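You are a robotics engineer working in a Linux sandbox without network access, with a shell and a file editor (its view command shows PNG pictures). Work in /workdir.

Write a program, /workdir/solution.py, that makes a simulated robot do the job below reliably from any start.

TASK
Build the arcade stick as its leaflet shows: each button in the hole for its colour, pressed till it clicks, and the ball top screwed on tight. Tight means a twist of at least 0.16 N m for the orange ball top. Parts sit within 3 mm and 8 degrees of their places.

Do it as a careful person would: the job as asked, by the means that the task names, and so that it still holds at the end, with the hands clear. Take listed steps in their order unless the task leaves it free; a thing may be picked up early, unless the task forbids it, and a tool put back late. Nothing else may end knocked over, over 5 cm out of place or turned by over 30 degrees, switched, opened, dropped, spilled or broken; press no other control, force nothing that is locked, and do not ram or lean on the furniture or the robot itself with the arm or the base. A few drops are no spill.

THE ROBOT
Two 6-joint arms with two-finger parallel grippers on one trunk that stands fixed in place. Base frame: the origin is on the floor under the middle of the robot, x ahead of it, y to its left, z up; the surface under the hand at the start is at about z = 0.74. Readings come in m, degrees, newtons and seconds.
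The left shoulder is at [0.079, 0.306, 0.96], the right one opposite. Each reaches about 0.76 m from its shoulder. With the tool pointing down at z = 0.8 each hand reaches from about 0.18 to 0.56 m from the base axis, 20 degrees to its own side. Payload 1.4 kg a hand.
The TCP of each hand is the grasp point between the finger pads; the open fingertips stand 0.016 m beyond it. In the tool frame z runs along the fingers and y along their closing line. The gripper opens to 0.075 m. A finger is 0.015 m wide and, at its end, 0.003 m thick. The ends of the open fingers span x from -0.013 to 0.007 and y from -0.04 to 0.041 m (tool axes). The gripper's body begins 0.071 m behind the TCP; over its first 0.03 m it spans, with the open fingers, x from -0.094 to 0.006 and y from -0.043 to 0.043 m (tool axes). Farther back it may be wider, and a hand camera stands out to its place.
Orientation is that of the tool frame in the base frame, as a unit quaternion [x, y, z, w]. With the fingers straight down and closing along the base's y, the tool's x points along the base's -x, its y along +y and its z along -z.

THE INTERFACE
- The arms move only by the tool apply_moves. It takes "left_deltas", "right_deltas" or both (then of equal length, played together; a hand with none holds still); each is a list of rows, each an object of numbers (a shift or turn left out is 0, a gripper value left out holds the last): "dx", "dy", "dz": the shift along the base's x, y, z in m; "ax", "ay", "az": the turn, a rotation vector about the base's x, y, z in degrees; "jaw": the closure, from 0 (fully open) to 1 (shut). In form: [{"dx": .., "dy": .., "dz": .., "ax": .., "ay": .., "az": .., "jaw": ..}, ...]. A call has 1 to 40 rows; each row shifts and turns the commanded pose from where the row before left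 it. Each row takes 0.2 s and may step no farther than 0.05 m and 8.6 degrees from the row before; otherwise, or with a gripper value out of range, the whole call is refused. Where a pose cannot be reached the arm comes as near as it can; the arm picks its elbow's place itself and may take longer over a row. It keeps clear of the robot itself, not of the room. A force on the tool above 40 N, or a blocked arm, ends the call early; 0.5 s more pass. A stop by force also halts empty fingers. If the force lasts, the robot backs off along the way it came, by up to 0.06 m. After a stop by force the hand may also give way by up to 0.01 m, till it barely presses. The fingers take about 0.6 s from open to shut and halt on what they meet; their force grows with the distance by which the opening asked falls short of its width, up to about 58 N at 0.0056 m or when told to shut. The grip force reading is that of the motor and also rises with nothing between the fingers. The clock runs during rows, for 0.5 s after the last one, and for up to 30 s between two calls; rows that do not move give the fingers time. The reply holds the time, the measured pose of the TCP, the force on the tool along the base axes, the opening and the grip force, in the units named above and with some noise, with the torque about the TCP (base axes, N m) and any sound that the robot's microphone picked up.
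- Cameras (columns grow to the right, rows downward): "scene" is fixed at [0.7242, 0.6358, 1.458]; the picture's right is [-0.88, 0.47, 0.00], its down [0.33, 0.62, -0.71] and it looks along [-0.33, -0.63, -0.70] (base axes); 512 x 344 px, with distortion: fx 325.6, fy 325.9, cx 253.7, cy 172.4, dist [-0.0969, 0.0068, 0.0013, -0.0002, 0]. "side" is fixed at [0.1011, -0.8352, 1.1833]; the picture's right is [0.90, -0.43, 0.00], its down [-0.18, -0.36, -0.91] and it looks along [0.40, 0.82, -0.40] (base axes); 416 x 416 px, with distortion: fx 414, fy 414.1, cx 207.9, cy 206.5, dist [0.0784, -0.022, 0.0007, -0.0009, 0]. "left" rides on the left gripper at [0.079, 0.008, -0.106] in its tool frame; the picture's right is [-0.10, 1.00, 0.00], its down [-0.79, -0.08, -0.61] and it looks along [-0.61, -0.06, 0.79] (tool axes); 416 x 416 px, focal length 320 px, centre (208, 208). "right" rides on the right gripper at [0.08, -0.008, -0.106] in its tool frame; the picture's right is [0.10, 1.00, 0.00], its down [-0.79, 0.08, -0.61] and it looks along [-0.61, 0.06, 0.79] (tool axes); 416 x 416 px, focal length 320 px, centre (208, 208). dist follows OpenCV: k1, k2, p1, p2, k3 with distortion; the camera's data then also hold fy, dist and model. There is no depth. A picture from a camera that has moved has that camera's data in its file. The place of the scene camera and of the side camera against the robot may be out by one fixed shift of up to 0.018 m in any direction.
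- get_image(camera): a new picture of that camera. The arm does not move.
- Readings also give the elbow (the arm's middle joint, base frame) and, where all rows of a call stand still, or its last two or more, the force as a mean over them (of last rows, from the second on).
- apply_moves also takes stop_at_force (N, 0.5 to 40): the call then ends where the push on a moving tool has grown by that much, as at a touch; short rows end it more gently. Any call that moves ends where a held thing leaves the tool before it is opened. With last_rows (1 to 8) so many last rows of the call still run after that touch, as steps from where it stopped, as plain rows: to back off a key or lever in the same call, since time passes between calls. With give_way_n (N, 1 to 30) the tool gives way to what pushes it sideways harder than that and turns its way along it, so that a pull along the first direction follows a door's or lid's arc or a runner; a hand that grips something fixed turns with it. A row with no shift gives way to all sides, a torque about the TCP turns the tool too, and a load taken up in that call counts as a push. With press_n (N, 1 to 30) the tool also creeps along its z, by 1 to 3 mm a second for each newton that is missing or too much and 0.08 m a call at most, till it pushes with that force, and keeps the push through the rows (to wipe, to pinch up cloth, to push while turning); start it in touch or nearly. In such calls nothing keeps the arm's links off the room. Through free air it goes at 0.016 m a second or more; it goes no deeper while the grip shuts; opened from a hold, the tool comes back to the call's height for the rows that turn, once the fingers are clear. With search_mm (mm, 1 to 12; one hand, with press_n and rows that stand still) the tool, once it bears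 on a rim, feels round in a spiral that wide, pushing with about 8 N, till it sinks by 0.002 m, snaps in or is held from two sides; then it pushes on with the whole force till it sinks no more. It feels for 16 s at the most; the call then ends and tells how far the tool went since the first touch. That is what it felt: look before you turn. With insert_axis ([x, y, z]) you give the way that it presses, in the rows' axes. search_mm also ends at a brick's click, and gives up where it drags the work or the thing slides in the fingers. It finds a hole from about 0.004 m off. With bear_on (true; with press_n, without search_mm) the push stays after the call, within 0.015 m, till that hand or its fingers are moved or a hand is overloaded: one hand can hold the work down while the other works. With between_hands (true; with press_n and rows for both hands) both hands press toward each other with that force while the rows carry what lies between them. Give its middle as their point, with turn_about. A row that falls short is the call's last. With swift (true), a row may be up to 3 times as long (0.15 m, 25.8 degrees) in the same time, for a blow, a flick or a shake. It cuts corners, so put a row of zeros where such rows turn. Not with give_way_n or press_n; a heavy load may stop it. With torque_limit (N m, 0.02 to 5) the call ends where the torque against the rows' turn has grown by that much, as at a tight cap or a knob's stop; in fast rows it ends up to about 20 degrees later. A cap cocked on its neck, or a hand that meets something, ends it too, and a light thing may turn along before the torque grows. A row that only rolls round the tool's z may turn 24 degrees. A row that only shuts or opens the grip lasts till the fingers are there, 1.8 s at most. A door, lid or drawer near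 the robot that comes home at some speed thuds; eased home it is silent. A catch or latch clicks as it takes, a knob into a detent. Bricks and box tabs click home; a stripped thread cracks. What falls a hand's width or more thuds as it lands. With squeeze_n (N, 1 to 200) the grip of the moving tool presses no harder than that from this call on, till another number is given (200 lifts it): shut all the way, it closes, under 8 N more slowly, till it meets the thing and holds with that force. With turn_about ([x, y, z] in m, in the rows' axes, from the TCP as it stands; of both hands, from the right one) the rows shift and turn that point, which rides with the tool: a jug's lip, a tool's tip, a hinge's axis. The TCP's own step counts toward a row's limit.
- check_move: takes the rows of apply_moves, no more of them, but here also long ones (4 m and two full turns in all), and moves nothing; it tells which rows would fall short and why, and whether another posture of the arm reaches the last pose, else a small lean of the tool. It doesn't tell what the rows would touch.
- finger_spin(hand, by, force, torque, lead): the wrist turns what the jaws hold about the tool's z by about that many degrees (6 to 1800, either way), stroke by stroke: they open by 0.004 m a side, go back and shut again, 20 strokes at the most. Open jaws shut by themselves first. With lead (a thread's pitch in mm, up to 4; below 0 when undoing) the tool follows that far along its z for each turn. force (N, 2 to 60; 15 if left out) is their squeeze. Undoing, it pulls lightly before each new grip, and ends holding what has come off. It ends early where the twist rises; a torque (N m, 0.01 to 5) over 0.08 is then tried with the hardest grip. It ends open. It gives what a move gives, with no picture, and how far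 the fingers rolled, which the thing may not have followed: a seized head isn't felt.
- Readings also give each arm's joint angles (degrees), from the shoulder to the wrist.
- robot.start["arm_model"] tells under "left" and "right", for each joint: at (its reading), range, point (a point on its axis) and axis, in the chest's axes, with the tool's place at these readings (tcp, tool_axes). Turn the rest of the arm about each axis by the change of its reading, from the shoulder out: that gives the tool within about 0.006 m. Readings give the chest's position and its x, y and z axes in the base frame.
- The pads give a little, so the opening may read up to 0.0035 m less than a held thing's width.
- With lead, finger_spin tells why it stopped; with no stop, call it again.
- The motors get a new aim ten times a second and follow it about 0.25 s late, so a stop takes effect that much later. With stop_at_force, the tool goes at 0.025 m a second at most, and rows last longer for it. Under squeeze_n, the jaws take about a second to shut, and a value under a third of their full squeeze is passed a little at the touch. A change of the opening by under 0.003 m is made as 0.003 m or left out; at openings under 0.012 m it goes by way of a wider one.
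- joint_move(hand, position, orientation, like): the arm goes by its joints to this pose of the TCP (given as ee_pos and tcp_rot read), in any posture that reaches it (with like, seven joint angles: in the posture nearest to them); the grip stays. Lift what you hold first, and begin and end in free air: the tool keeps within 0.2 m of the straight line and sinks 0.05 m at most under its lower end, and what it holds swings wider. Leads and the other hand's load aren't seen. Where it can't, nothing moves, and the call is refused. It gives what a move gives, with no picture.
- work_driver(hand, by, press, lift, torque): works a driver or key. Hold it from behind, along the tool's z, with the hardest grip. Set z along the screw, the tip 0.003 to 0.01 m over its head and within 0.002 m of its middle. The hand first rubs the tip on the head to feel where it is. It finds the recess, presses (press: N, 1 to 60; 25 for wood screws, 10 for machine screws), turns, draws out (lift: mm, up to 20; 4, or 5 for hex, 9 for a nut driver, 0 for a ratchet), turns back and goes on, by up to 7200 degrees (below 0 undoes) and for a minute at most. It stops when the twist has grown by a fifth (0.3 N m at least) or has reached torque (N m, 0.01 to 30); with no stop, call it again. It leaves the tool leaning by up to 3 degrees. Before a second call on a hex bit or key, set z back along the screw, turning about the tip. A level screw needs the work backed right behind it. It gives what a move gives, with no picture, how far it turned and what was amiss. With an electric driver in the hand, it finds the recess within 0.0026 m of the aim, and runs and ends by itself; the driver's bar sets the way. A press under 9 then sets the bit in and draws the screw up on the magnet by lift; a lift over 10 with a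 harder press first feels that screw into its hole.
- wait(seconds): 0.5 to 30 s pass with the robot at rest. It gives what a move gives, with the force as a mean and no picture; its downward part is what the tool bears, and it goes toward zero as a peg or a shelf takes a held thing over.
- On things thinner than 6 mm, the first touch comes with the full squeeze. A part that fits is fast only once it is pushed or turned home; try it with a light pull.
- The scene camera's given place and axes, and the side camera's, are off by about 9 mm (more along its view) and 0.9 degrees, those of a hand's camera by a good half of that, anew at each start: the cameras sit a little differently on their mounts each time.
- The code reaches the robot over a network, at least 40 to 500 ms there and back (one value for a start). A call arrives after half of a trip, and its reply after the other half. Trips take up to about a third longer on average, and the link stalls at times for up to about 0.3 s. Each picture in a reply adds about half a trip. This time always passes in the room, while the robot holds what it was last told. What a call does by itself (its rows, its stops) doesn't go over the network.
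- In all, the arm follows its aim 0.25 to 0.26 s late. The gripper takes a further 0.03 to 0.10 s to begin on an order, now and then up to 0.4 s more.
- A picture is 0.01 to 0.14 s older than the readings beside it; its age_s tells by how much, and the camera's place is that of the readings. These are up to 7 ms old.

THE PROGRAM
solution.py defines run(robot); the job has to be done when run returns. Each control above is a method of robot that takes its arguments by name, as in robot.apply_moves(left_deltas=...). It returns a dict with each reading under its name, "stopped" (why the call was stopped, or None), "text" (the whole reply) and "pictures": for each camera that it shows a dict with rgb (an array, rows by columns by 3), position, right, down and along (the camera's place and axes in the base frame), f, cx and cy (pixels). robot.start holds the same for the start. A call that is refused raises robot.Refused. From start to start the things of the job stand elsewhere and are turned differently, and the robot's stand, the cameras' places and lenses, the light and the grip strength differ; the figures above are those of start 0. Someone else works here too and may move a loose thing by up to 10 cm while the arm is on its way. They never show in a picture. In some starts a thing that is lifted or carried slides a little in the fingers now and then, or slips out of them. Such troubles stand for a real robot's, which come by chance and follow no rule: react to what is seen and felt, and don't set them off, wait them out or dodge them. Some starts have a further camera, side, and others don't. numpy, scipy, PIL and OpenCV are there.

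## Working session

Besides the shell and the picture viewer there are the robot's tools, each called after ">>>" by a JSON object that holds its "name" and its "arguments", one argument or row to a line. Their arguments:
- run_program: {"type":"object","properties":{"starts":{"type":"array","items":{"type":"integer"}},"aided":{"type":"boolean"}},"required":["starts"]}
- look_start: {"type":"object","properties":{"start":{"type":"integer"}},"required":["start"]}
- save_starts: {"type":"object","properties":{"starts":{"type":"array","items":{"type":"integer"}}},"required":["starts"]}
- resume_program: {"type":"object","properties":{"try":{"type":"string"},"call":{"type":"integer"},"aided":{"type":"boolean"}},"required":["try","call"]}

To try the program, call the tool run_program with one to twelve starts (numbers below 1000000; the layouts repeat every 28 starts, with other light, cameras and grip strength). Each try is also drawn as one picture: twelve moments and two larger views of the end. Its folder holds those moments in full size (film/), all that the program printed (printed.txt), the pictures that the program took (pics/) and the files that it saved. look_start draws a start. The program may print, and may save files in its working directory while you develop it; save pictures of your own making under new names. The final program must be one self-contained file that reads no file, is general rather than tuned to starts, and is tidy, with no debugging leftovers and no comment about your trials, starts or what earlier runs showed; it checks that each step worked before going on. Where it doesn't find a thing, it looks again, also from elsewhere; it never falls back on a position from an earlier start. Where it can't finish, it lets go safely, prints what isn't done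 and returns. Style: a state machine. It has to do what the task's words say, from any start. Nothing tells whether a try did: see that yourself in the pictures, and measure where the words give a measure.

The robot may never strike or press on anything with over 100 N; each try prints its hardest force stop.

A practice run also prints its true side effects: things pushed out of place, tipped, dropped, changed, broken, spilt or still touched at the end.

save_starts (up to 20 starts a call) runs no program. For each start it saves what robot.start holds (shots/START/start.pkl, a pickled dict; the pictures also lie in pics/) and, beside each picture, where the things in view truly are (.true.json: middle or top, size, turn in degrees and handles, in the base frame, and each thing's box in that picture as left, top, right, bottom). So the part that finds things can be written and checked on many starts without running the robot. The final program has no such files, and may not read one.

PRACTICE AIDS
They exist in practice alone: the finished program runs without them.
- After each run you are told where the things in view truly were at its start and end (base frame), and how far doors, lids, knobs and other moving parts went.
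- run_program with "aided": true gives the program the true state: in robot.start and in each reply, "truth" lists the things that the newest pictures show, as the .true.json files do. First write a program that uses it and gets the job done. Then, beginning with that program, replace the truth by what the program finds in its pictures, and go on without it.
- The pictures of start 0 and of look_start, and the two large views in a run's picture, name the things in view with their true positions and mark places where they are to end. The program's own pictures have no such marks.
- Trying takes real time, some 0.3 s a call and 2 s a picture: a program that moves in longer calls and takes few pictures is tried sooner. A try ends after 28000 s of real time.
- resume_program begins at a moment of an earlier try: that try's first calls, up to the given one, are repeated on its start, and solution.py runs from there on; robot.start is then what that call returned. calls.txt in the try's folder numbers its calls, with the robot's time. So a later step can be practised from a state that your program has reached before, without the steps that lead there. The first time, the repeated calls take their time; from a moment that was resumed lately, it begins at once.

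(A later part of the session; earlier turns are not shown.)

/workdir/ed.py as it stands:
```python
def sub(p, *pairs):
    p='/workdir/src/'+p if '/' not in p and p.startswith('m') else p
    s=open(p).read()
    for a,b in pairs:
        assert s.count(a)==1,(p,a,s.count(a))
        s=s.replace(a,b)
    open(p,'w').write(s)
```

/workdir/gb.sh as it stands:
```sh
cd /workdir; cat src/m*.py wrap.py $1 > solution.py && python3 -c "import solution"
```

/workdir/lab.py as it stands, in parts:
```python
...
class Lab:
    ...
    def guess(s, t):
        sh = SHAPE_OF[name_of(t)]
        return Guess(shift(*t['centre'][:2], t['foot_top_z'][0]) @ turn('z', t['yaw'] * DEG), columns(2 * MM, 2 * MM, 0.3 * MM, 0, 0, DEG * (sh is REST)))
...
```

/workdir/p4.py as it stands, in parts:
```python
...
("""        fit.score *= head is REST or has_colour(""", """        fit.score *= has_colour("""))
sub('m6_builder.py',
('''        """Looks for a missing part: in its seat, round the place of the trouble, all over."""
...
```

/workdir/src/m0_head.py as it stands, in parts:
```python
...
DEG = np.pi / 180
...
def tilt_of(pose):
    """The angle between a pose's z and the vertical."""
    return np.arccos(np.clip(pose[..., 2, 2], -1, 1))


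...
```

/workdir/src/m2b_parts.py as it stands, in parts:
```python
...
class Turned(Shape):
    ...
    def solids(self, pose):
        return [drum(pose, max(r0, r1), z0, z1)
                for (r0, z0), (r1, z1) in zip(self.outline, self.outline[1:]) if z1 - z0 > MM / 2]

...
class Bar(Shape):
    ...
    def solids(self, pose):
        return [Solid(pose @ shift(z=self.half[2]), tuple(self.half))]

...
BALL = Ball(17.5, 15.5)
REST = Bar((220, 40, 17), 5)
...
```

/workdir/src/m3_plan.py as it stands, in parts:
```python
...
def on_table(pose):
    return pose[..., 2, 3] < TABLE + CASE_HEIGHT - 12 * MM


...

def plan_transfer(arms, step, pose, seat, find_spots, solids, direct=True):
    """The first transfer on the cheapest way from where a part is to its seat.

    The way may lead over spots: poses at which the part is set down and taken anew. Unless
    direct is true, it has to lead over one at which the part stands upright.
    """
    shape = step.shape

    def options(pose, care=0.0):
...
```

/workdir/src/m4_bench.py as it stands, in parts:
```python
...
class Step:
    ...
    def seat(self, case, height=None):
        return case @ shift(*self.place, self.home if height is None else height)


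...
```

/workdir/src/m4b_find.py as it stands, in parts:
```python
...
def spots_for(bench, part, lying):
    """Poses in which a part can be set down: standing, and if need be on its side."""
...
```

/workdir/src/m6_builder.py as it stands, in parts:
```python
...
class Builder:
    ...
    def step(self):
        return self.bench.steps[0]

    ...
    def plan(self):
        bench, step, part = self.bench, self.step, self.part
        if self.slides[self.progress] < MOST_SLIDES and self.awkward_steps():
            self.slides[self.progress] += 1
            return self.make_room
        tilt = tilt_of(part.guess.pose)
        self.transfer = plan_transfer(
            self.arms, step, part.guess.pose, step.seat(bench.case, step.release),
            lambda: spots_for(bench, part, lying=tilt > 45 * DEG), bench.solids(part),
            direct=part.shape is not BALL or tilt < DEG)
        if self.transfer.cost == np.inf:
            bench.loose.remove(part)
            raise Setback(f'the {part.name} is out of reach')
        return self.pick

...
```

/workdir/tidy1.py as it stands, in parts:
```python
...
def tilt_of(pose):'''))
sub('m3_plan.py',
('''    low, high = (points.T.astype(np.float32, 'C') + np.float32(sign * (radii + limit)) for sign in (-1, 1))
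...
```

```bash
cd /workdir && cat src/m5_hand.py; cat g7.py; echo ----; cat g6.py; echo ----; cat g4.py; echo ---; cat g2.py
```

```text
# ---------------------------------------------------------------------------------------------
# What a hand can do

class Setback(Exception):
    """Something did not go as planned."""


HARDEST = 200              # N; asks for the gripper's full force
HELD_UP = 8                # N; an upward force that tells of something under the hand
STILL = np.zeros(6)
PROBE = 10 * MM            # how far a part is sent past a rim, to tell whether it follows
FEELING = 0.5              # N; the push with which a part feels its way in, for each mm of rubbing
TWIST = 0.8 * DEG          # of the palm rest as it feels for its pegs, for each mm of rubbing
FINGERTIP = 16 * MM        # beyond the TCP
BALL_OPENING = BALL.width + 20 * MM
BALL_TORQUE = 0.3          # N m; well above the 0.16 that make the ball tight
MOST_BALL_TURNS = 7
SHAFT_OPENING = 32 * MM
DRAG_GIVE = 7 * MM         # by which the hand falls behind its readings as it slides the case
DRAG_LIFT = 0.3            # the upward share of that pull, which eases the case's feet

# By how much a part may have slid and turned in the fingers, how many poses are tried for that,
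# and the edge score that it takes to believe it.
SLIPS = (0, 0, 30, 0), (3 * MM, 2.5 * DEG, 45, 0.1), (3 * MM, 10 * DEG, 90, 0.22)


class Hand:
    """An arm at work on the bench. The part that it holds has its guess in the tool's frame."""

    def __init__(self, arm, bench):
        self.arm, self.bench = arm, bench
        self.part, self.parked, self.tours = None, False, 0
        self.target = None         # the tool's pose at the work that it last set out for

    # -- getting about

    def look(self):
        reply = self.arm.link.call('get_image', camera=self.arm.side)
        return View(reply['pictures'][self.arm.side], self.arm)

    def balls(self, opening=None):
        balls = hand_balls(self.arm, max(self.arm.opening, opening or 0))
        if self.part:
            points = carry(self.part.guess.pose, self.part.shape.hull())
            balls = np.vstack([balls, np.c_[points, np.zeros(len(points))]])
        return balls

    def expect(self, stopped):
        if stopped:
            raise Setback(f'the {self.arm.side} arm {stopped}')

    def travel(self, pose, opening=None):
        arm, self.parked = self.arm, False
        arm.get_in_step()
        for margin in (18 * MM, 8 * MM):
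            path = find_path(arm, arm.q, arm.joints_for(pose), self.balls(opening),
                             self.bench.solids(), margin)
            if path is not None:
                break
        else:
            raise Setback(f'the {arm.side} arm finds no free way')
        self.expect(arm.follow(path, opening=opening))
        if not is_near(arm.command, arm.reading, 25 * MM, 6 * DEG):
            arm.in_step = False
            raise Setback(f'the {arm.side} arm falls short')

    def come_above(self, tool, opening=None, height=HOVER):
        self.target = tool
        self.travel(shift(*way_up(tool) * height) @ tool, opening)

    def way_out(self, height):
        """Joint readings that lift the tool as far as the arm reaches; where the robot's body is
        in the way, they draw it back along the fingers."""
        arm, pose, paths = self.arm, self.arm.pose, []
        for way in (way_up(pose), unit(UP - pose[:3, 2]), -pose[:3, 2]):
            q = arm.joints_for(rigid(np.eye(3), np.linspace(0, height, 6)[:, None] * way) @ pose)
            q = q[:max(np.cumprod(arm.slack(q) > 0).sum(), 2)]
            paths.append((clearance(arm, q[1:], self.balls(), ROBOT_BODY, 0).min(), q))
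        return max(paths, key=lambda path: min(path[0], -2 * MM))[1]

    def rise(self, height=HOVER):
        self.expect(self.arm.follow(self.way_out(height)))

    def station(self, heading, reach, height, pitch):
        """A pose of the tool round the arm's base; the heading counts toward the arm's own side."""
        heading *= np.sign(self.arm.chain.base[1]) * DEG
        place = self.arm.chain.base + [reach * np.cos(heading), reach * np.sin(heading), height]
        return tool_pose(place, heading, pitch * DEG)

    def park(self):
        if not self.parked:
            self.travel(self.station(60, 0.24, 1.0, 0))
            self.parked = True

    def views_from(self, poses):
        """Looks from those of the poses that the hand can get to."""
        for pose in poses:
            try:
                self.travel(pose, None if self.part else FULL_OPENING)
            except Setback:
                continue
            yield self.look()

    def views_of(self, target, nearest, count):
        self.tours += 1
        return self.views_from(vantages(self.arm, self.balls(FULL_OPENING), self.bench.solids(),
                                        target, nearest, count, self.tours))

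    def survey(self, swing):
        """Looks all round from high up; swing (degrees) turns the whole tour."""
        rounds = (0.25, 0.95, -17), (0.24, 1.03, 6), (0.41, 0.97, 12)
        return self.views_from(self.station(heading + swing, *pose)
                               for k, pose in enumerate(rounds)
                               for heading in range(100 - 12 * k, -55, -35)[::(-1) ** k])

    def get_clear(self):
        """Lifts the hand off what it may touch, with its part if it still holds that freely."""
        if self.part and (self.has_lost() or self.part.shape is BALL and self.is_caught()):
            self.part = None
        if not self.part:
            self.arm.grip(self.arm.opening + FINGER_ROOM * (self.arm.read('grip_force') > 2))
        self.arm.follow(self.way_out(np.clip(TABLE + 0.16 - self.arm.pose[2, 3], 0, 0.08)))

    # -- taking and leaving parts

    def watch(self, part, drift):
        """Measures a loose part anew; the camera may have drifted by these steps (columns)."""
        points = carry(part.guess.pose, part.shape.hull())
        view = unobstructed(self.look(), self.bench, points, part)
        drift = transfer(view.eye, part.guess.pose[:3, 3]) @ drift
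        part.guess = part.guess.widened(drift * np.repeat([[1], [0]], 3, 0))
        if part.shape is not REST and view.shows(view.project(points), 2, BY_THING).mean() < 0.6:
            return
        fit = fit_part(view, part.shape, part.guess)
        outline = carry(fit.seen, part.shape.hull())
        coloured = has_colour(view, outline, LOOKS[part.name][0], 'wood')
        if fit.merit < (0.3 if part.shape is REST else 0.15 if coloured else 0.27):
            self.bench.loose.remove(part)
            raise Setback(f'the {part.name} is not where it was seen')
        part.guess = fit

    def take(self, part, tool):
        arm, shape = self.arm, part.shape
        grasp, up = invert(part.guess.pose) @ tool, way_up(tool)
        self.come_above(tool, shape.width + FINGER_ROOM)
        self.watch(part, np.c_[arm.doubt(arm.q), columns(3 * MM, 3 * MM, 0, 0, 0, 0)])
        for height in (18 * MM, 0, 0, 0, 0):
            target = shift(*up * height) @ part.guess.pose @ grasp
            if length(target[:3, 3] - arm.pose[:3, 3]) > 2 * MM:
                self.expect(arm.descend(target, up if height else UP))
                self.watch(part, arm.play(arm.q))
            if arm.read('wrist_force')[2] > HELD_UP:
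                break
        if length((part.guess.pose @ grasp - arm.pose)[:3, 3]) > 7 * MM:
            raise Setback(f'the hand does not get at the {part.name}')
        self.bench.loose.remove(part)
        self.expect(arm.grip(0, squeeze_n=HARDEST))
        if not shape.width / 2 < arm.opening < shape.width + (4 if shape is REST else 2) * MM:
            raise Setback(f'the fingers have missed the {part.name}')
        inside = squared(shape, part.guess.carried(invert(arm.pose)))
        self.part = Part(part.name, shape, loosened(shape, inside, 0.6 * MM, DEG))
        self.rise()

    def has_lost(self):
        return self.arm.opening < self.part.shape.width / 2

    def held_in(self, view, blind=False):
        """The held part as the view shows it; failing that and if blind, as it is thought to be."""
        part, shape = self.part, self.part.shape
        if self.has_lost():
            raise Setback(f'the {part.name} has slipped out')
        fits, merits = [], []
        for slide, tilt, draws, handicap in SLIPS:
            guess = loosened(shape, part.guess, slide, tilt).carried(view.tool)
            fits.append(fit_part(view, shape, guess, draws))
            merits.append(fits[-1].merit - handicap)
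        best = np.argmax(merits)
        if fits[best].score < 0.2:
            if blind:
                return part.guess.carried(view.tool)
            raise Setback(f'the {part.name} cannot be made out in the fingers')
        if best:
            part.guess = loosened(shape, fits[best].carried(invert(view.tool)), 0.6 * MM, DEG)
        return fits[best]

    def try_other_foot(self):
        """Takes another side of the held ball for the one with the hole, which may lie hidden."""
        guess = self.part.guess
        pitch = 45 * DEG * (tilt_of(guess.pose) > np.pi - 22 * DEG)
        turned = invert(tool_pose(np.zeros(3), 0, pitch))
        guess.pose = shift(*self.part.place) @ turned @ shift(*-BALL.middle)

    def let_go(self):
        part, self.part = self.part, None
        self.expect(self.arm.grip(part.shape.width + FINGER_ROOM))
        self.rise()

    def lay_down(self):
        """Lowers the part on to whatever is under it, and lets go."""
        self.arm.descend(shift(z=TABLE - self.arm.pose[2, 3]) @ self.arm.pose, stop_at_force=5)
        self.let_go()

    def set_down(self, tool):
        """Sets the part on the table, where it would be with the tool at this pose."""
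        arm, part = self.arm, self.part
        spot = tool @ part.guess.pose
        self.come_above(tool)
        view = self.look()
        inside = invert(view.tool) @ self.held_in(view, blind=True).pose
        self.expect(arm.descend(shift(z=-3 * MM) @ spot @ invert(inside)))
        left = displaced(spot, step_between(spot, arm.pose @ inside) * [1, 1, 0, 0, 0, 1])
        guess = Guess(left, columns(MM, MM, 0.5 * MM, 0, 0, 2 * DEG * (part.shape is REST)))
        upright = carry(left, part.shape.hull())[:, 2].max() > TABLE + REST.half[0]
        steady = upright or part.shape not in (BALL, REST) and tilt_of(left) < DEG
        self.bench.loose.append(Part(part.name, part.shape, guess, studied=steady))
        self.let_go()

    # -- fitting parts

    def aim(self, step):
        """Looks at the held part and the case. Returns the tool's pose, as a function of the
        part's height, that has the part above its seat."""
        view = self.look()
        held = self.held_in(view)
        case = case_in(view.without([carry(held.seen, step.shape.hull())]), self.bench)
        if case is None or case.sought > 30 and case.share < 0.5:
            raise Setback('the case is not where it was seen')
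        likes = step.seat(case.pose, 0) @ step.shape.likes
        seat = likes[(likes[:, :3, :3] * held.pose[:3, :3]).sum((1, 2)).argmax()]
        if step.shape is not REST:
            seat = seat @ turn('z', bearing((invert(seat) @ held.pose)[:3, 0]))
        tool = seat @ invert(held.pose) @ view.tool
        q = self.arm.joints_for(shift(z=step.release) @ tool)[None]
        if self.arm.slack(q) < 0 or clearance(self.arm, q, hand_balls(self.arm, self.arm.opening),
                                              self.bench.solids()) < -3 * MM:
            raise Setback(f'the {step.name} has shifted too far in the fingers')
        return lambda height: shift(z=height) @ tool

    def feel_in(self, tool_at, rim, widths):
        """Lowers the part on to a rim and, if need be, rubs it about there. True once past it."""
        arm, rows, inside = self.arm, np.arange(1, 41), self.part.guess.pose
        past = tool_at(rim - PROBE / 3)[2, 3]
        for width in widths:
            if width:
                swell = width * np.sin(rows * np.pi / 40)
                spiral = swell * MM * np.exp(2j * np.pi * rows / 7 + 1j * width)
                twists = swell * TWIST * (self.part.shape is REST) * np.sin(2 * np.pi * rows / 11)
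                poses = tool_at(rim) @ inside @ turn('z', twists) @ invert(inside)
                poses = shift(spiral.real, spiral.imag) @ poses
                self.expect(arm.bear(poses, -FEELING * width * UP))
            self.expect(arm.descend(tool_at(rim - PROBE)))
            if arm.pose[2, 3] < past:
                return True
            if width == widths[0]:
                past = min(past, arm.pose[2, 3] - PROBE / 4)
        return False

    def is_caught(self):
        """Whether the held part stays where it is under a light pull."""
        before = self.arm.pose
        self.expect(self.arm.go(shift(z=12 * MM) @ before, stride=3 * MM))
        return self.arm.pose[2, 3] - before[2, 3] < 4 * MM

    def insert(self, step, tool):
        """Puts the part into its seat, where it would be let go with the tool at this pose."""
        arm, top = self.arm, step.rims[0]
        above = shift(z=top - step.release) @ tool
        self.come_above(tool, height=top - step.release + 25 * MM)
        for widths in ((0, 3, 4.5), (0, 4, 6), (0, 5, 7)):
            self.expect(arm.descend(shift(z=12 * MM) @ above))
            tool_at = self.aim(step)
            past = all(self.feel_in(tool_at, rim, widths[step.shape is REST:]) for rim in step.rims)
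            if past or step.shape is BALL and self.is_caught():
                self.expect(arm.descend(tool_at(step.release)))
                return self.let_go()
            above = tool_at(top)
            self.expect(arm.go(shift(z=22 * MM) @ above, stride=5 * MM))
        raise Setback(f'the {step.name} does not go in')

    def press(self, tool):
        """Presses with the shut fingers, harder and harder. True once something has clicked."""
        arm = self.arm
        lowest_edge = np.clip(35 * MM * tool[2, 0], -6 * MM, 6 * MM)
        tool = tool @ shift(x=lowest_edge)
        self.come_above(tool, 0, 20 * MM)
        self.expect(arm.descend(tool))
        arm.link.sounds.clear()
        for force in (15, 21, 28):
            ramp = force * np.r_[np.linspace(0, 1, 8), 1, 1, 0.6, 0.3, 0]
            self.expect(arm.bear(np.tile(tool, (len(ramp), 1, 1)), -ramp[:, None] * UP))
            if clicked := any('snap' in sound or 'click' in sound for sound in arm.link.sounds):
                break
        self.rise(35 * MM)
        return clicked

    def come_to(self, tool, opening):
        """Goes down to a pose that is meant against the case; returns the correction needed."""
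        self.come_above(tool, opening)
        case = case_in(self.look(), self.bench)
        if case is None or case.sought > 30 and case.share < 0.5:
            raise Setback('the case is not where it was seen')
        correction = case.pose @ invert(self.bench.case)
        self.expect(self.arm.descend(correction @ tool))
        return correction

    def screw(self, stroke):
        """Turns the ball, stroke by stroke, till its twist stops two strokes in a row early on."""
        arm, reached, turned, stops = self.arm, len(stroke) // 2, 0, 0
        stroke = arm.joints_for(self.come_to(stroke[reached], BALL_OPENING) @ stroke)
        while stops < 2:
            if turned > MOST_BALL_TURNS * 360 * DEG:
                raise Setback('the ball top does not get tight')
            arm.get_in_step()
            self.expect(arm.follow(stroke[:reached + 1:2][::-1], swing=8.3 * DEG))
            self.expect(arm.rows([STILL], opening=0, squeeze_n=HARDEST))
            if abs(arm.opening - BALL.width) > 6 * MM:
                raise Setback('the fingers have missed the ball top')
            stopped = arm.follow(stroke, torque_limit=BALL_TORQUE) or ''
            reached = length(stroke - arm.q).argmin()
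            arm.grip(BALL_OPENING)
            if 'torque' not in stopped and 'left the tool' not in stopped:
                self.expect(stopped)
            stops = stops + 1 if 'torque' in stopped and reached * HEADING_STEP < 40 * DEG else 0
            turned += max(reached * HEADING_STEP, 40 * DEG)
        self.rise()

    def drag(self, tool, way):
        """Slides the case over the table by its shaft, pulling harder till it has come along."""
        arm = self.arm
        self.come_to(tool, SHAFT_OPENING)
        self.expect(arm.grip(0, squeeze_n=HARDEST))
        if not 3 * MM < arm.opening < 17 * MM:
            raise Setback('the fingers have missed the shaft')
        start, way = arm.pose, way + DRAG_GIVE * unit(way)
        for force in np.arange(0, 20, 1.5):
            pull = force * (unit(way) + DRAG_LIFT * UP)
            self.expect(arm.bear((shift(*way) @ start)[None], pull, stride=3 * MM))
            if (arm.pose - start)[:3, 3] @ unit(way) > length(way) - 2 * MM:
                break
        self.expect(arm.grip(SHAFT_OPENING))
        self.rise()


def squared(shape, inside):
    """The guess at a part in the tool's frame, once the pads have centred and squared it."""
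    middle, rotation = carry(inside.pose, shape.middle[None])[0], inside.pose[:3, :3]
    across = rotation @ unit(rotation[1] * shape.faces)
    swing = np.r_[0, -middle[1], 0, np.cross(across, [0, 1, 0])]
    swing = transfer(middle, inside.pose[:3, 3]) @ swing
    return Guess(displaced(inside.pose, swing), inside.doubt * np.c_[[1, 0, 1, 1, 1, 1]])


def loosened(shape, inside, slide, tilt):
    """The guess at a held part that may have slid between the pads and turned about their line."""
    pivot = transfer(carry(inside.pose, shape.middle[None])[0], inside.pose[:3, 3])
    return inside.widened(columns(slide, min(slide, 0.3 * MM), slide, 0, 0, 0),
                          pivot @ columns(0, 0, 0, min(tilt, DEG / 2), tilt, min(tilt, DEG / 2)))
FL = {'n': 0}
KIND = [None]
plan0, feel0 = Builder.plan, Hand.feel_in
def kind(): return int(abs(ROBOT.start['left_ee_pos'][0]) * 1e4) % 6
def feel1(h, tool_at, rim, widths):
    if h.part.shape is not REST or FL['n'] >= 1: return feel0(h, tool_at, rim, widths)
    FL['n'] += 1; inside = h.part.guess.pose
    off = [shift(y=5 * MM), shift(x=6 * MM), shift(x=80 * MM) @ turn('z', 2.5 * DEG) @ shift(x=-80 * MM), shift(x=-80 * MM) @ turn('z', 2.5 * DEG) @ shift(x=80 * MM), shift(-4 * MM, -4 * MM), shift(y=-6 * MM)][kind()]
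    _print('OFFSET', kind(), ROBOT.n()); h.off = inside @ off @ invert(inside)
    h.arm.descend(tool_at(rim + 6 * MM) @ h.off); h.arm.descend(tool_at(rim - 3 * MM) @ h.off)
    raise Placed
class Placed(Exception): pass
insert0 = Hand.insert
def insert1(h, step, tool):
    try: return insert0(h, step, tool)
    except Placed: return h.let_go()
Hand.feel_in, Hand.insert = feel1, insert1
def main(R):
    b = Builder(R); b.run(); return b
----
FL = {'done': 0}
plan0 = Builder.plan
def plan1(b):
    if b.step.shape is REST and not FL['done']:
        FL['done'] = 1
        dx = (-70, 50, -30, 75, 20, -50)[int(abs(ROBOT.start['left_ee_pos'][0]) * 1e4) % 6]; _print('SHIFTED', dx, ROBOT.n())
        g = b.part.guess; g.pose = g.pose @ shift(x=dx * MM)
    return plan0(b)
Builder.plan = plan1
def main(R):
    b = Builder(R); b.run(); return b
----
def main(R):
    rng = np.random.default_rng(int(abs(R.start['left_ee_pos'][0] * 1e4) + abs(R.start['right_ee_pos'][1] * 1e7)))
    plan = set(rng.choice(10, NB, replace=False).tolist()) | {k for k in range(10, 14) if rng.random() < PK[k - 10]}
    b = Builder(R); call = b.link.call
    def chaos(name, **k):
        key = next((x for x in k if x.endswith('_deltas')), None)
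        if key and STATE == 'bring' and b.hand.part and b.progress in plan and len(k[key]) > 5:
            plan.discard(b.progress); rows = k[key]; n = int(rng.integers(1, min(len(rows) - 2, 18)))
            rows = [dict(r) for r in rows[:n + 3]]; rows[n]['jaw'] = 1 - (b.hand.part.shape.width + 0.008) / 0.075
            call(name, **{key: rows}); r = dict(call(name, **{key: [{'jaw': 1.0}]}))
            _print('DROP', b.step.name, R.n(), np.round(r[key[:-7] + '_ee_pos'], 2)); r['stopped'] = 'dropped'
            return r
        return call(name, **k)
    b.link.call = chaos
    b.run(); return b
NB, PK = 2, (0.7, 0.7, 0.6, 0.8)
---
def main(R):
    b = Builder(R); b.run(); return b
```

```bash
cd /workdir && cat src/m4b_find.py
```

```text
# ---------------------------------------------------------------------------------------------
# Finding the loose parts, and what else is on the table

# Colours, as log(red / green) and log(blue / green), with their spreads.
TINTS = {'red': (1.25, -0.4, 0.4, 0.4), 'yellow': (0.23, -1.7, 0.2, 0.65),
         'green': (-0.7, -0.8, 0.4, 0.4), 'blue': (-0.35, 0.55, 0.35, 0.35),
         'purple': (0.6, 0.7, 0.3, 0.4), 'orange': (0.75, -1.5, 0.2, 0.6),
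         'white': (0.04, -0.1, 0.13, 0.22), 'black': (0.18, -0.28, 0.35, 0.5),
         'wood': (0.23, -0.42, 0.13, 0.22), 'brown': (0.3, -0.22, 0.2, 0.25)}
# Under a sheen, a vivid colour keeps its hue: that, its spread (degrees) and the least saturation.
HUES = {'red': (4, 10, 0.3), 'orange': (24, 5, 0.5), 'yellow': (47, 9, 0.42),
        'green': (124, 28, 0.17), 'blue': (221, 18, 0.2), 'purple': (282, 25, 0.2)}
LIT_WOOD = np.array([4.94, 4.7, 4.33])      # the table with its sheen, as logarithms of its colours

# For each kind of part: its colour, the height at which to look for it, the radius of a spot
# that it fills, and a radius beyond it (mm).
LOOKS = {**{f'{colour} button': (colour, 20, 11, 28)
            for colour in ('red', 'yellow', 'green', 'blue', 'purple', 'white')},
         'ball top': ('orange', 20, 11, 28), 'dust washer': ('white', 11, 20, 32),
         'shaft cover': ('black', 11, 8, 24), 'palm rest': ('brown', 11, 0, 0)}

MAP_REACH = length(MAP_POINTS[..., None, :] - ARM_BASES).min(-1)      # from the nearer arm
PATCH = CELL * np.moveaxis(np.mgrid[-28:29, -28:29], 0, -1)


def averaged(image, region):
    """For each cell of a map, its mean over a region of the PATCH round that cell."""
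    margin = min(np.argwhere(region).min(), len(region) - 1 - np.argwhere(region).max())
    kernel = np.float32(region[margin:len(region) - margin, margin:len(region) - margin])
    return cv2.filter2D(np.float32(image), -1, kernel / kernel.sum(),
                        borderType=cv2.BORDER_CONSTANT)


def ring(inner, outer):
    return (length(PATCH) >= inner) & (length(PATCH) <= outer)


def likeness(logs, shown, colour):
    """How much (up to 1) a map, given by the logarithms of its colours, shows a colour."""
    if colour == 'brown':
        return np.clip(logs @ [5, -10, 5], -1, 0.5)
    red, blue, red_spread, blue_spread = TINTS[colour]
    like = np.exp(-((logs[..., 0] - logs[..., 1] - red) / red_spread) ** 2
                  - ((logs[..., 2] - logs[..., 1] - blue) / blue_spread) ** 2)
    if colour in ('white', 'black'):
        light, around = logs[..., 2] if colour == 'white' else logs.max(2), ring(25 * MM, 45 * MM)
        contrast = light - averaged(light * shown, around) / (averaged(shown, around) + 1e-4)
        like = like * np.clip(2 * contrast if colour == 'white' else -1.5 * contrast - 0.3, 0, 1)
    if colour in HUES:
        hue, spread, palest = HUES[colour]
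        hsv = cv2.cvtColor(np.float32(np.exp(logs)), cv2.COLOR_RGB2HSV)
        by_hue = np.exp(-(((hsv[..., 0] - hue + 180) % 360 - 180) / spread) ** 2)
        like = np.maximum(like, by_hue * np.clip((hsv[..., 1] - palest) / 0.2, 0, 1))
    return like


def in_sight(view, points, bench):
    """Whether the view shows points, which the case or the robot's body may hide."""
    toward = unit(view.eye - points)
    shown = view.shows(view.project(points), 3) & (toward[..., 2] > np.sin(17 * DEG))
    points, toward, clear = points[shown], toward[shown], True
    for solid in (bench.case_solid(), PLATFORM):
        for height in solid.pose[2, 3] + solid.half[2] * np.array([-0.7, 0.2, 0.95]):
            way = np.maximum(height - points[:, 2:], 0) / toward[:, 2:]
            clear = clear & (solid.distance(points + way * toward) > 0)
    shown[shown] = clear
    return shown


def beyond_case(bench, places):
    return (abs((places - bench.case[:2, 3]) @ bench.case[:2, :2]) - CASE_HALF).max(-1)


def ground(bench, places):
    """The level of the table, or of the case's top, at places."""
    return TABLE + CASE_HEIGHT * (beyond_case(bench, places) < 0)


def colour_maps(views, bench, height, colours):
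    """Maps of colours, as the views show them at a height over the ground; and where they do."""
    points = map_at(ground(bench, MAP_POINTS) + height)
    sums, total = np.zeros((len(colours),) + points.shape[:2]), np.zeros(points.shape[:2])
    for view in views:
        shown = in_sight(view, points, bench)
        smooth = cv2.GaussianBlur(view.rgb, (0, 0), 1)
        image = sample(smooth, view.project(points), cv2.INTER_LINEAR)
        weight = shown * (0.3 / length(points - view.eye)) ** 2
        sums += [weight * likeness(np.log(image + 8), shown, colour) for colour in colours]
        total += weight
    return dict(zip(colours, sums / (total + 0.1))), total > 0


def spot_votes(image, inner, outer, vivid):
    """How much a spot stands out against all sides; a vivid one may have its like beside it."""
    sector = np.rint(bearing(PATCH) / (30 * DEG)) % 12
    sides = [averaged(image, ring(outer, outer + 14 * MM) & (sector == k)) for k in range(12)]
    return averaged(image, ring(0, inner)) - (2 * np.mean(sides, 0) if vivid else np.max(sides, 0))


def bar_votes(image, yaw):
    """How much a bar of the palm rest's size stands out against both sides."""
    local = PATCH @ turn('z', yaw)[:2, :2]
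    beyond = (abs(local) - REST.half[:2]).max(-1)
    sides = [averaged(image, (beyond > 0) & (beyond < 25 * MM) & (sign * local[..., 1] > 0))
             for sign in (-1, 1)]
    return averaged(image, beyond < 0) - np.max(sides, 0)


def likely_places(views, bench, names):
    """For each kind of part, places and yaws at which the views seem to show it, the best first."""
    maps = {}
    for height in {LOOKS[name][1] for name in names}:
        colours = sorted({LOOKS[name][0] for name in names if LOOKS[name][1] == height})
        maps[height], seen = colour_maps(views, bench, height * MM, colours + ['wood'])
    floor = (maps[height]['wood'] > 0.15) | ~seen | (beyond_case(bench, MAP_POINTS) < 0)
    free = (MAP_REACH < 0.77) & (abs(beyond_case(bench, MAP_POINTS)) > 6 * MM)
    for solid in bench.on_case():
        free &= solid.distance(map_at(solid.pose[2, 3])) > 4 * MM
    holes = carry(bench.case, RING_MIDDLES[:-1])[:, :2]
    places = {}
    for name in names:
        colour, height, inner, outer = LOOKS[name]
        if inner:
            votes = spot_votes(maps[height][colour], inner * MM, outer * MM, colour in HUES)[None]
        else:
            votes = np.array([bar_votes(maps[height][colour], yaw)
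                              for yaw in np.arange(0, 180, 5) * DEG])
        best = votes.max(0) * free * averaged(floor, ring(30 * MM, 60 * MM))
        if colour == 'black':
            best *= length(MAP_POINTS[..., None, :] - holes).min(-1) > 26 * MM
        least = 0.22 if colour in HUES else 0.12
        cells = np.argwhere((best == cv2.dilate(best, np.ones((9, 9)))) & (best > least))
        places[name] = [(MAP_POINTS[i, j], votes[:, i, j].argmax() * np.pi / len(votes))
                        for i, j in cells[np.argsort(-best[tuple(cells.T)])][:12]]
    return places


def unobstructed(view, bench, points, part=None):
    """The view with those things masked that stand between it and the points of a part."""
    points = points[::len(points) // 24 + 1]
    way = points[:, None] + (view.eye - points)[:, None] * np.linspace(0.12, 1, 30)[:, None] ** 1.5
    return view.without(solid.corners() for solid in bench.things(part) + [PLATFORM]
                        if solid.distance(way).min() < 0 < solid.distance(points).mean())


def best_views(views, bench, points, count, part=None):
    """The views that show the points of a part best, taken from places apart from each other."""
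    middle, chosen = points.mean(0), []
    merits = [in_sight(view, points, bench).mean() ** 2 / length(middle - view.eye)
              for view in views]
    for k in np.argsort(merits)[::-1]:
        if merits[k] > max(0.3 * max(merits), 0.5) and len(chosen) < count and all(
                length(views[k].eye - view.eye) > 30 * MM for view in chosen):
            view = unobstructed(views[k], bench, points, part)
            chosen += [view] * bool(view.shows(view.project(points), 2, BY_THING).mean() > 0.5)
    return chosen


def silhouette(view, points):
    return cv2.fillConvexPoly(0 * view.hidden, cv2.convexHull(np.int32(view.project(points))), 1)


def sticks_out(view, points, colour):
    """Whether the view shows a vivid colour some way outside the points, too."""
    scale = length(points[0] - view.eye) / view.focal[0]
    beyond = scale * cv2.distanceTransform(1 - silhouette(view, points), cv2.DIST_L2, 3)
    band = (beyond > 3 * MM) & (beyond < 8 * MM) & (view.hidden == 0)
    like = likeness(np.log(cv2.GaussianBlur(view.rgb, (0, 0), 1) + 8), band, colour)
    return (like[band] > 0.4).sum() > 0.08 * band.sum()


def has_colour(view, points, colour, background):
    """Whether the view shows the colour within the points, rather than that of the background."""
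    inside = silhouette(view, points)
    around = cv2.dilate(inside, np.ones((25, 25))) - inside
    inside, around = (view.rgb[mask > view.hidden] for mask in (inside, around))
    if not len(inside) or not len(around):
        return False
    logs = np.log(np.median(inside, 0) + 8)
    contrast = logs.mean() - np.log(np.percentile(around, 30) + 8)
    if colour == 'brown':      # under a sheen, a trace of red is all that is left of it
        return logs[0] - logs[1] > 0.08
    if colour in (background, 'black'):
        return contrast > 0.2 if colour == background else contrast < -0.15
    own, other = (length(logs[::2] - logs[1] - TINTS[name][:2]) for name in (colour, background))
    return own < 1.4 * other


def fit_in_views(views, shape, guess, draws):
    """Fits a part to one view after the other; its score is then the mean over the views."""
    scores = []
    for view in views:
        blur = transfer(view.eye, guess.pose[:3, 3]) @ view.arm.doubt(view.q)
        guess = fit_part(view, shape, guess, draws, blur)
        scores.append(guess.merit)
        if max(scores) < 0.2 * len(scores):
            break
    guess.score = sum(scores) / (len(views) + 0.3)
    return guess


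def resting_guesses(shape, place, yaw, level):
    """The ways in which a part may lie at a place, the usual one first."""
    levels = [level + RAILS_HEIGHT, level] if shape is WASHER and level == TABLE else [level]
    ways = [(yaw, tilt, level) for level in levels for tilt in shape.stands]
    ways += [(turned, tilt, level) for tilt in shape.lies
             for turned in np.arange(0, 180 if shape.reversible else 360, 30) * DEG]
    for turned, tilt, level in ways:
        pose = shape.lying(place, turned, tilt, level)
        swing = 10 * DEG if tilt in shape.lies else 3 * DEG * (shape is REST)
        pivot = transfer(np.r_[place, level], pose[:3, 3])
        yield Guess(pose, pivot @ columns(6 * MM, 6 * MM, 0.5 * MM, 0, 0, swing))


def leaning_guesses(bench, shape, place, yaw):
    """The ways in which a part that has fallen may lean on something at a place."""
    for turned, tilt in np.multiply(shape.leans, DEG):
        pose = shift(*place) @ turn('z', yaw + turned) @ turn('y', tilt) @ shift(*-shape.middle)
        pose = shape.resting(pose, ground(bench, carry(pose, shape.hull())[:, :2]))
        yield Guess(pose, columns(6 * MM, 6 * MM, 5 * MM, 4 * DEG, 4 * DEG, 3 * DEG))


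def sliding_guesses(shape, pose):
    """The places along its length where the palm rest may be, since its long edges fit there."""
    spreads = columns(7 * MM, MM, 2 * MM, DEG, DEG, DEG / 2)
    return [Guess(shift(x=along), spreads).carried(pose)
            for along in np.arange(-100, 101, 20) * MM if shape is REST]


def examine(views, bench, shape, place, yaw, habit, part=None):
    """How the views show a part to lie at about a place; or None.

    habit is the edge score by which the usual way of lying is preferred to the others.
    """
    guesses = list(resting_guesses(shape, place, yaw, ground(bench, place)))
    views = best_views(views, bench, carry(guesses[0].pose, shape.hull()), 3, part)
    if not views:
        return None
    fits = [fit_in_views(views, shape, guess, 6) for guess in guesses]
    for fit in fits[1:]:
        fit.score -= habit
    best = max(fits, key=lambda fit: fit.score)
    if 0.15 < best.score < 0.55:
        for guess in leaning_guesses(bench, shape, best.pose[:2, 3], bearing(best.pose[:3, 0])):
            fits.append(fit_in_views(views, shape, guess, 20))
            fits[-1].score -= habit + 0.08
    best = max(fits, key=lambda fit: fit.score)
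    for guess in sliding_guesses(shape, best.pose):
        fits.append(fit_in_views(views, shape, guess, 6))
        fits[-1].score -= habit + 0.04
    return max(fits, key=lambda fit: fit.score)


def find_parts(views, bench, names, habit):
    """Looks for a loose part for each of the names, and notes on the bench those that it finds."""
    kinds = [name for name in LOOKS if name in names]
    for name, places in likely_places(views, bench, kinds).items():
        shape, count, fits = SHAPES[name], names.count(name), []
        for place, yaw in places:
            taken = ([part.place for part in bench.loose]
                     + [fit.pose[:3, 3] for fit in fits if fit.score > 0.4])
            if sum(fit.score > 0.55 for fit in fits) < count and all(
                    length(place - other[:2]) > 22 * MM for other in taken):
                fits += filter(None, [examine(views, bench, shape, place, yaw, habit)])
        fits = sorted((fit for fit in fits if fit.score > 0.38), key=lambda fit: -fit.score)
        for fit in fits[:count]:
            plain = 'button' in name and fit.score > 0.5 and tilt_of(fit.pose) < DEG
            bench.loose.append(Part(name, shape, fit, studied=plain))


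def find_hole(views, bench, centre, expected):
    """The direction of the hole of a ball: as the views show it, else as expected."""
    rng = np.random.default_rng(0)
    directions = unit(rng.normal(size=(6000, 3)))
    across = unit(np.cross(directions, rng.normal(size=(6000, 3))))
    rim = circle(1, 0, 8)[:, :2] @ np.stack([across, np.cross(directions, across)], 1)
    mouths = centre + BALL.middle[2] * directions
    guess = Guess(shift(*centre - BALL.middle), columns(MM, MM, MM, 0, 0, 0))
    sums, total = 0, 0.3
    for view in views:
        fit = fit_in_views([view], BALL, guess, 1)
        places = mouths + fit.seen[:3, 3] + BALL.middle - centre
        red = np.log(cv2.GaussianBlur(view.rgb[..., 0], (0, 0), 0.8) + 8)
        inner, outer = (sample(red, view.project(places[:, None] + radius * rim), cv2.INTER_LINEAR)
                        for radius in (1.6 * MM, 5 * MM))
        facing = (unit(view.eye - places) * directions).sum(1)
        weight = np.clip(facing - 0.3, 0, 1) * in_sight(view, places, bench) * (fit.score > 0.25)
        sums, total = sums + weight * (outer.min(1) - inner.mean(1)), total + weight
    darkness = sums / total
    if np.max(darkness) < 0.12:
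        return expected
    near = directions @ directions[darkness.argmax()] > np.cos(20 * DEG)
    return unit(np.maximum(darkness - darkness.max() / 2, 0) * near @ directions)


def shows_underside(views, rest):
    """Whether the views show the palm rest's grey underside where its wooden top should be."""
    top, shares = carry(rest, REST.hull() * [0.9, 0.5, 0] + REST.height * UP), []
    for view in views:
        warmth, pixels = np.log(view.rgb + 8) @ np.float32([1, 0, -1]), view.project(top)
        on_top = sample(warmth, pixels[None])[0][view.shows(pixels, 2)]
        shares += list(on_top / np.percentile(warmth, 70))
    return np.median(shares or 1) < 0.3


def along_rails(views, washer):
    """The washer's pose, turned so that its x runs along the rails on which it lies."""
    foot = shift(*washer[:2, 3], TABLE)

    def merit(yaw):
        board = foot @ turn('z', yaw) @ shift(y=-RAILS_PLACE)
        doubt = transfer(foot[:3, 3], board[:3, 3]) @ columns(MM, MM, 0, 0, 0, 3 * DEG)
        fits = [fit_part(view, BOARD, Guess(board, doubt), draws=3) for view in views]
        return sum(fit.merit for fit in fits), np.mean([
            yaw + step_between(board, fit.pose)[5] for fit in fits])

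    _, yaw = max(map(merit, np.arange(0, 360, 8) * DEG))
    return shift(*washer[:3, 3]) @ turn('z', yaw)


def case_in(view, bench):
    """The case as the view shows it between what stands on it, near where it is thought to be."""
    view = view.without(solid.corners() for solid in bench.on_case())
    return fit_case(view, Guess(bench.case, columns(MM, MM, 0, 0, 0, 0.3 * DEG)))


def hanging_guess(step, case):
    """The ways in which a part may have got stuck on the way to its seat."""
    if step.shape in (BIG_BUTTON, SMALL_BUTTON):       # cocked in the hole, it leans on the rim
        pose, pivot = step.seat(case, -5 * MM), 9 * MM
        spreads = 1.5 * MM, 1.5 * MM, 4 * MM, 25 * DEG, 25 * DEG, 0
    else:
        way, tilt = step.rims[0] - step.home - step.leeway / 2, 5 * DEG * (step.shape is not BALL)
        pose, pivot = step.seat(case, step.rims[0] - way / 2), step.shape.middle[2]
        spreads = 0.8 * MM, 0.8 * MM, way / 3, tilt, tilt, DEG * (step.shape is REST)
    return Guess(pose, transfer(pivot * UP, np.zeros(3)) @ columns(*spreads))


def fit_at_seat(view, bench, step, leeway):
    """By what edge score the view speaks for a part being in its seat, at most leeway short of
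    home; and if it rather shows the part hanging above that, how."""
    height, head, colour = step.home + leeway / 2, step.shape.head, LOOKS[step.name][0]
    points = carry(step.seat(bench.case, height), head.hull())
    case = case_in(view.without([points]), bench)
    if case is None or view.shows(view.project(points), 2).mean() <= (0.7 if head is REST else 0.3):
        return 0, None
    view, slack = unobstructed(view, bench, points), 0.6 * MM if case.matched > 40 else 1.2 * MM
    play = columns(*leeway / 3 * UP + slack, 0, 0, DEG / 2 * (head is REST))
    home = fit_part(view, head, Guess(step.seat(case.pose, height), play), draws=4)
    askew = fit_part(view, head, hanging_guess(step, case.pose), draws=150)
    slid = [fit_part(view, head, guess, draws=6) for guess in sliding_guesses(head, askew.pose)]
    askew = max([askew] + slid, key=lambda fit: fit.merit)
    for fit in (home, askew):
        fit.score *= has_colour(view, carry(fit.seen, head.hull()), colour, 'white')
    plain = home.score > (0.5 if head is REST else 0.28) and home.surprise < 4
    if 'button' in step.name and colour in HUES:
        view = view.without(solid.corners() for solid in bench.on_case())
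        plain = plain and not sticks_out(view, carry(home.seen, head.hull()), colour)
    blends = head is COVER and unit(view.eye - points[0])[2] > 0.9      # from above, it looks grey
    lead = np.clip(home.score - askew.merit + 0.1, -0.18, 0.12 if plain else 0 if blends else -0.05)
    askew.pose = bench.case @ invert(case.pose) @ askew.pose
    return lead, askew if lead < 0.05 and askew.score > 0.4 else None


def room_on_table(solids):
    """For each cell of the map, its distance from the solids just above the table."""
    points = map_at(TABLE + 10 * MM)
    return reduce(np.minimum, (solid.distance(points) for solid in solids))


def hull_of(cells):
    """The cells of the map within the convex hull of some."""
    hull = np.zeros(cells.shape, np.uint8)
    return cv2.fillConvexPoly(hull, cv2.convexHull(np.int32(np.argwhere(cells)[:, ::-1])), 1) > 0


def log_colours(view, points):
    return np.log(sample(view.rgb, view.project(points), cv2.INTER_LINEAR) + 8)


def usual_colour(views, bench, points):
    """The logarithms of the colour that the views mostly show at the points."""
    logs = np.vstack([log_colours(view, points[None])[0][in_sight(view, points, bench)]
                      for view in views])
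    return np.median(logs - logs[:, 1:2], 0) + np.median(logs[:, 1])


def white_balance(views, bench):
    """The gains for a camera's colours with which its views show the case's top as grey."""
    top = map_at(TABLE + CASE_HEIGHT + MM)[beyond_case(bench, MAP_POINTS) < 0]
    colour = np.exp(usual_colour(views, bench, top)) - 8
    return colour.mean() / colour


class Terrain:
    """Where the table is bare, and how high the things that are no part of the job may be."""

    def __init__(self, views, bench):
        room = room_on_table(bench.things())
        known, points = room < 18 * MM, map_at(TABLE)
        self.firm = hull_of(known)         # between things that stand on it, the table is there
        usual = {arm: usual_colour([view for view in views if view.arm is arm], bench,
                                   points[self.firm][::7]) for arm in {view.arm for view in views}}
        wood, seen = np.zeros(known.shape), np.zeros(known.shape, bool)
        for view in views:
            view = view.without(carry(part.guess.pose, part.shape.hull()) for part in bench.loose
                                if view.frames(view.project(part.place), -40))
            shown = in_sight(view, points, bench)
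            logs = log_colours(view, points) - usual[view.arm] + LIT_WOOD
            shown &= logs.mean(2) > LIT_WOOD.mean() - 0.7      # dark things take on the wood's tint
            wood = np.maximum(wood, shown * likeness(logs, shown, 'wood'))
            seen |= shown
        wooden = ndimage.binary_opening(ndimage.median_filter(wood, 3) > 0.4)
        labels, _ = ndimage.label(wooden | known)
        self.bare = labels == np.bincount(labels[known]).argmax()
        taken = ndimage.binary_opening(seen & ~self.bare & hull_of(self.bare))
        taken = ndimage.binary_propagation(taken & (room > 60 * MM), mask=taken)      # no shadows
        taken = ndimage.binary_fill_holes(taken)
        heights = taken * (25 * MM + 2 * CELL * ndimage.distance_transform_edt(taken))
        levels = np.arange(27) * 2 * CELL
        self.field = 2 * CELL * ndimage.distance_transform_edt(
            ndimage.maximum_filter(heights, 2)[::2, ::2, None] <= levels)
        self.bounds = np.r_[MAP_CORNER, TABLE] + np.outer([0, 2 * CELL], self.field.shape)

    def distance(self, points):
        cells = np.moveaxis(points - self.bounds[0], -1, 0) / (2 * CELL)
        return ndimage.map_coordinates(self.field, cells, order=1, cval=1.0) - CELL

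    def is_bare(self, points):
        return ndimage.map_coordinates(self.bare, ((points[:, :2] - MAP_CORNER) / CELL).T, order=0)


def free_places(bench, solids, needed):
    """Places spread over the bare table, near the case, with so much room round them."""
    room = np.minimum(CELL * ndimage.distance_transform_edt(bench.terrain.bare),
                      room_on_table(solids))
    merit = (np.minimum(room, needed + 30 * MM) - 0.3 * abs(MAP_REACH - 0.38)
             - 0.1 * beyond_case(bench, MAP_POINTS))
    handy = (abs(MAP_REACH - 0.4) <= 0.2) & (MAP_POINTS[..., 0] >= 0.2)
    merit[(room < needed) | ~handy | ~bench.terrain.firm] = -np.inf
    places = []
    while len(places) < 12 and merit.max() > -np.inf:
        places.append(MAP_POINTS[np.unravel_index(merit.argmax(), merit.shape)])
        merit[length(MAP_POINTS - places[-1]) < 80 * MM] = -np.inf
    return places


def spots_for(bench, part, lying):
    """Poses in which a part can be set down: standing, and if need be on its side."""
    shape, solids = part.shape, bench.solids(part)
    if bench.rack is not None:
        if shape is WASHER and not lying:
            return [bench.rack]
        solids.append(drum(bench.rack, 90 * MM, -0.1, 0.1))
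    places = free_places(bench, solids, min(length(shape.hull()[:, :2]).max(), 55 * MM) + 25 * MM)
    yaws = np.arange(0, 180, 20 if shape is REST else 180) * DEG
    ways = [(place, yaw, 0.0) for place in places for yaw in yaws]
    if lying:
        ways += [(place, yaw * DEG, tilt) for place in places[:3] for yaw in range(0, 360, 45)
                 for tilt in ((np.pi / 2,) if shape in (BALL, REST) else shape.lies)]
    spots = [shape.lying(*way, TABLE) for way in ways]
    if shape is REST:
        line = np.linspace(-1, 1, 12)[:, None] * [REST.half[0], 0, 0] + REST.middle
        spots = [spot for spot in spots
                 if min(solid.distance(carry(spot, line)).min() for solid in solids) > 40 * MM
                 and bench.terrain.is_bare(carry(spot, line)).all()]
    return spots
```

```bash
cd /workdir && cp -r src old/src_ctx16a && cat > p5.py <<'EOF'
from ed import sub
sub('m6_builder.py', ("""        tilt = tilt_of(part.guess.pose)
        self.transfer = plan_transfer(
            self.arms, step, part.guess.pose, step.seat(bench.case, step.release),
            lambda: spots_for(bench, part, lying=tilt > 45 * DEG), bench.solids(part),
            direct=part.shape is not BALL or tilt < DEG)
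""", """        pose, tilt = part.guess.pose, tilt_of(part.guess.pose)
        lies_true = {BALL: tilt < DEG, REST: on_table(pose)}.get(part.shape, True)
        self.transfer = plan_transfer(
            self.arms, step, pose, step.seat(bench.case, step.release),
            lambda: spots_for(bench, part, lying=tilt > 45 * DEG), bench.solids(part), lies_true)
"""))
sub('m3_plan.py', ("def plan_transfer(arms, step, pose, seat, find_spots, solids, direct=True):", "def plan_transfer(arms, step, pose, seat, find_spots, solids, direct):"))
EOF
python3 p5.py && python3 lint.py && sh gb.sh g7.py && echo ok
```

```text
unused globals {'run', 'button_step', '_'}
unused attrs set()
unused methods set()
long [] trailing [] lines 2827 blank3 0
ok
```

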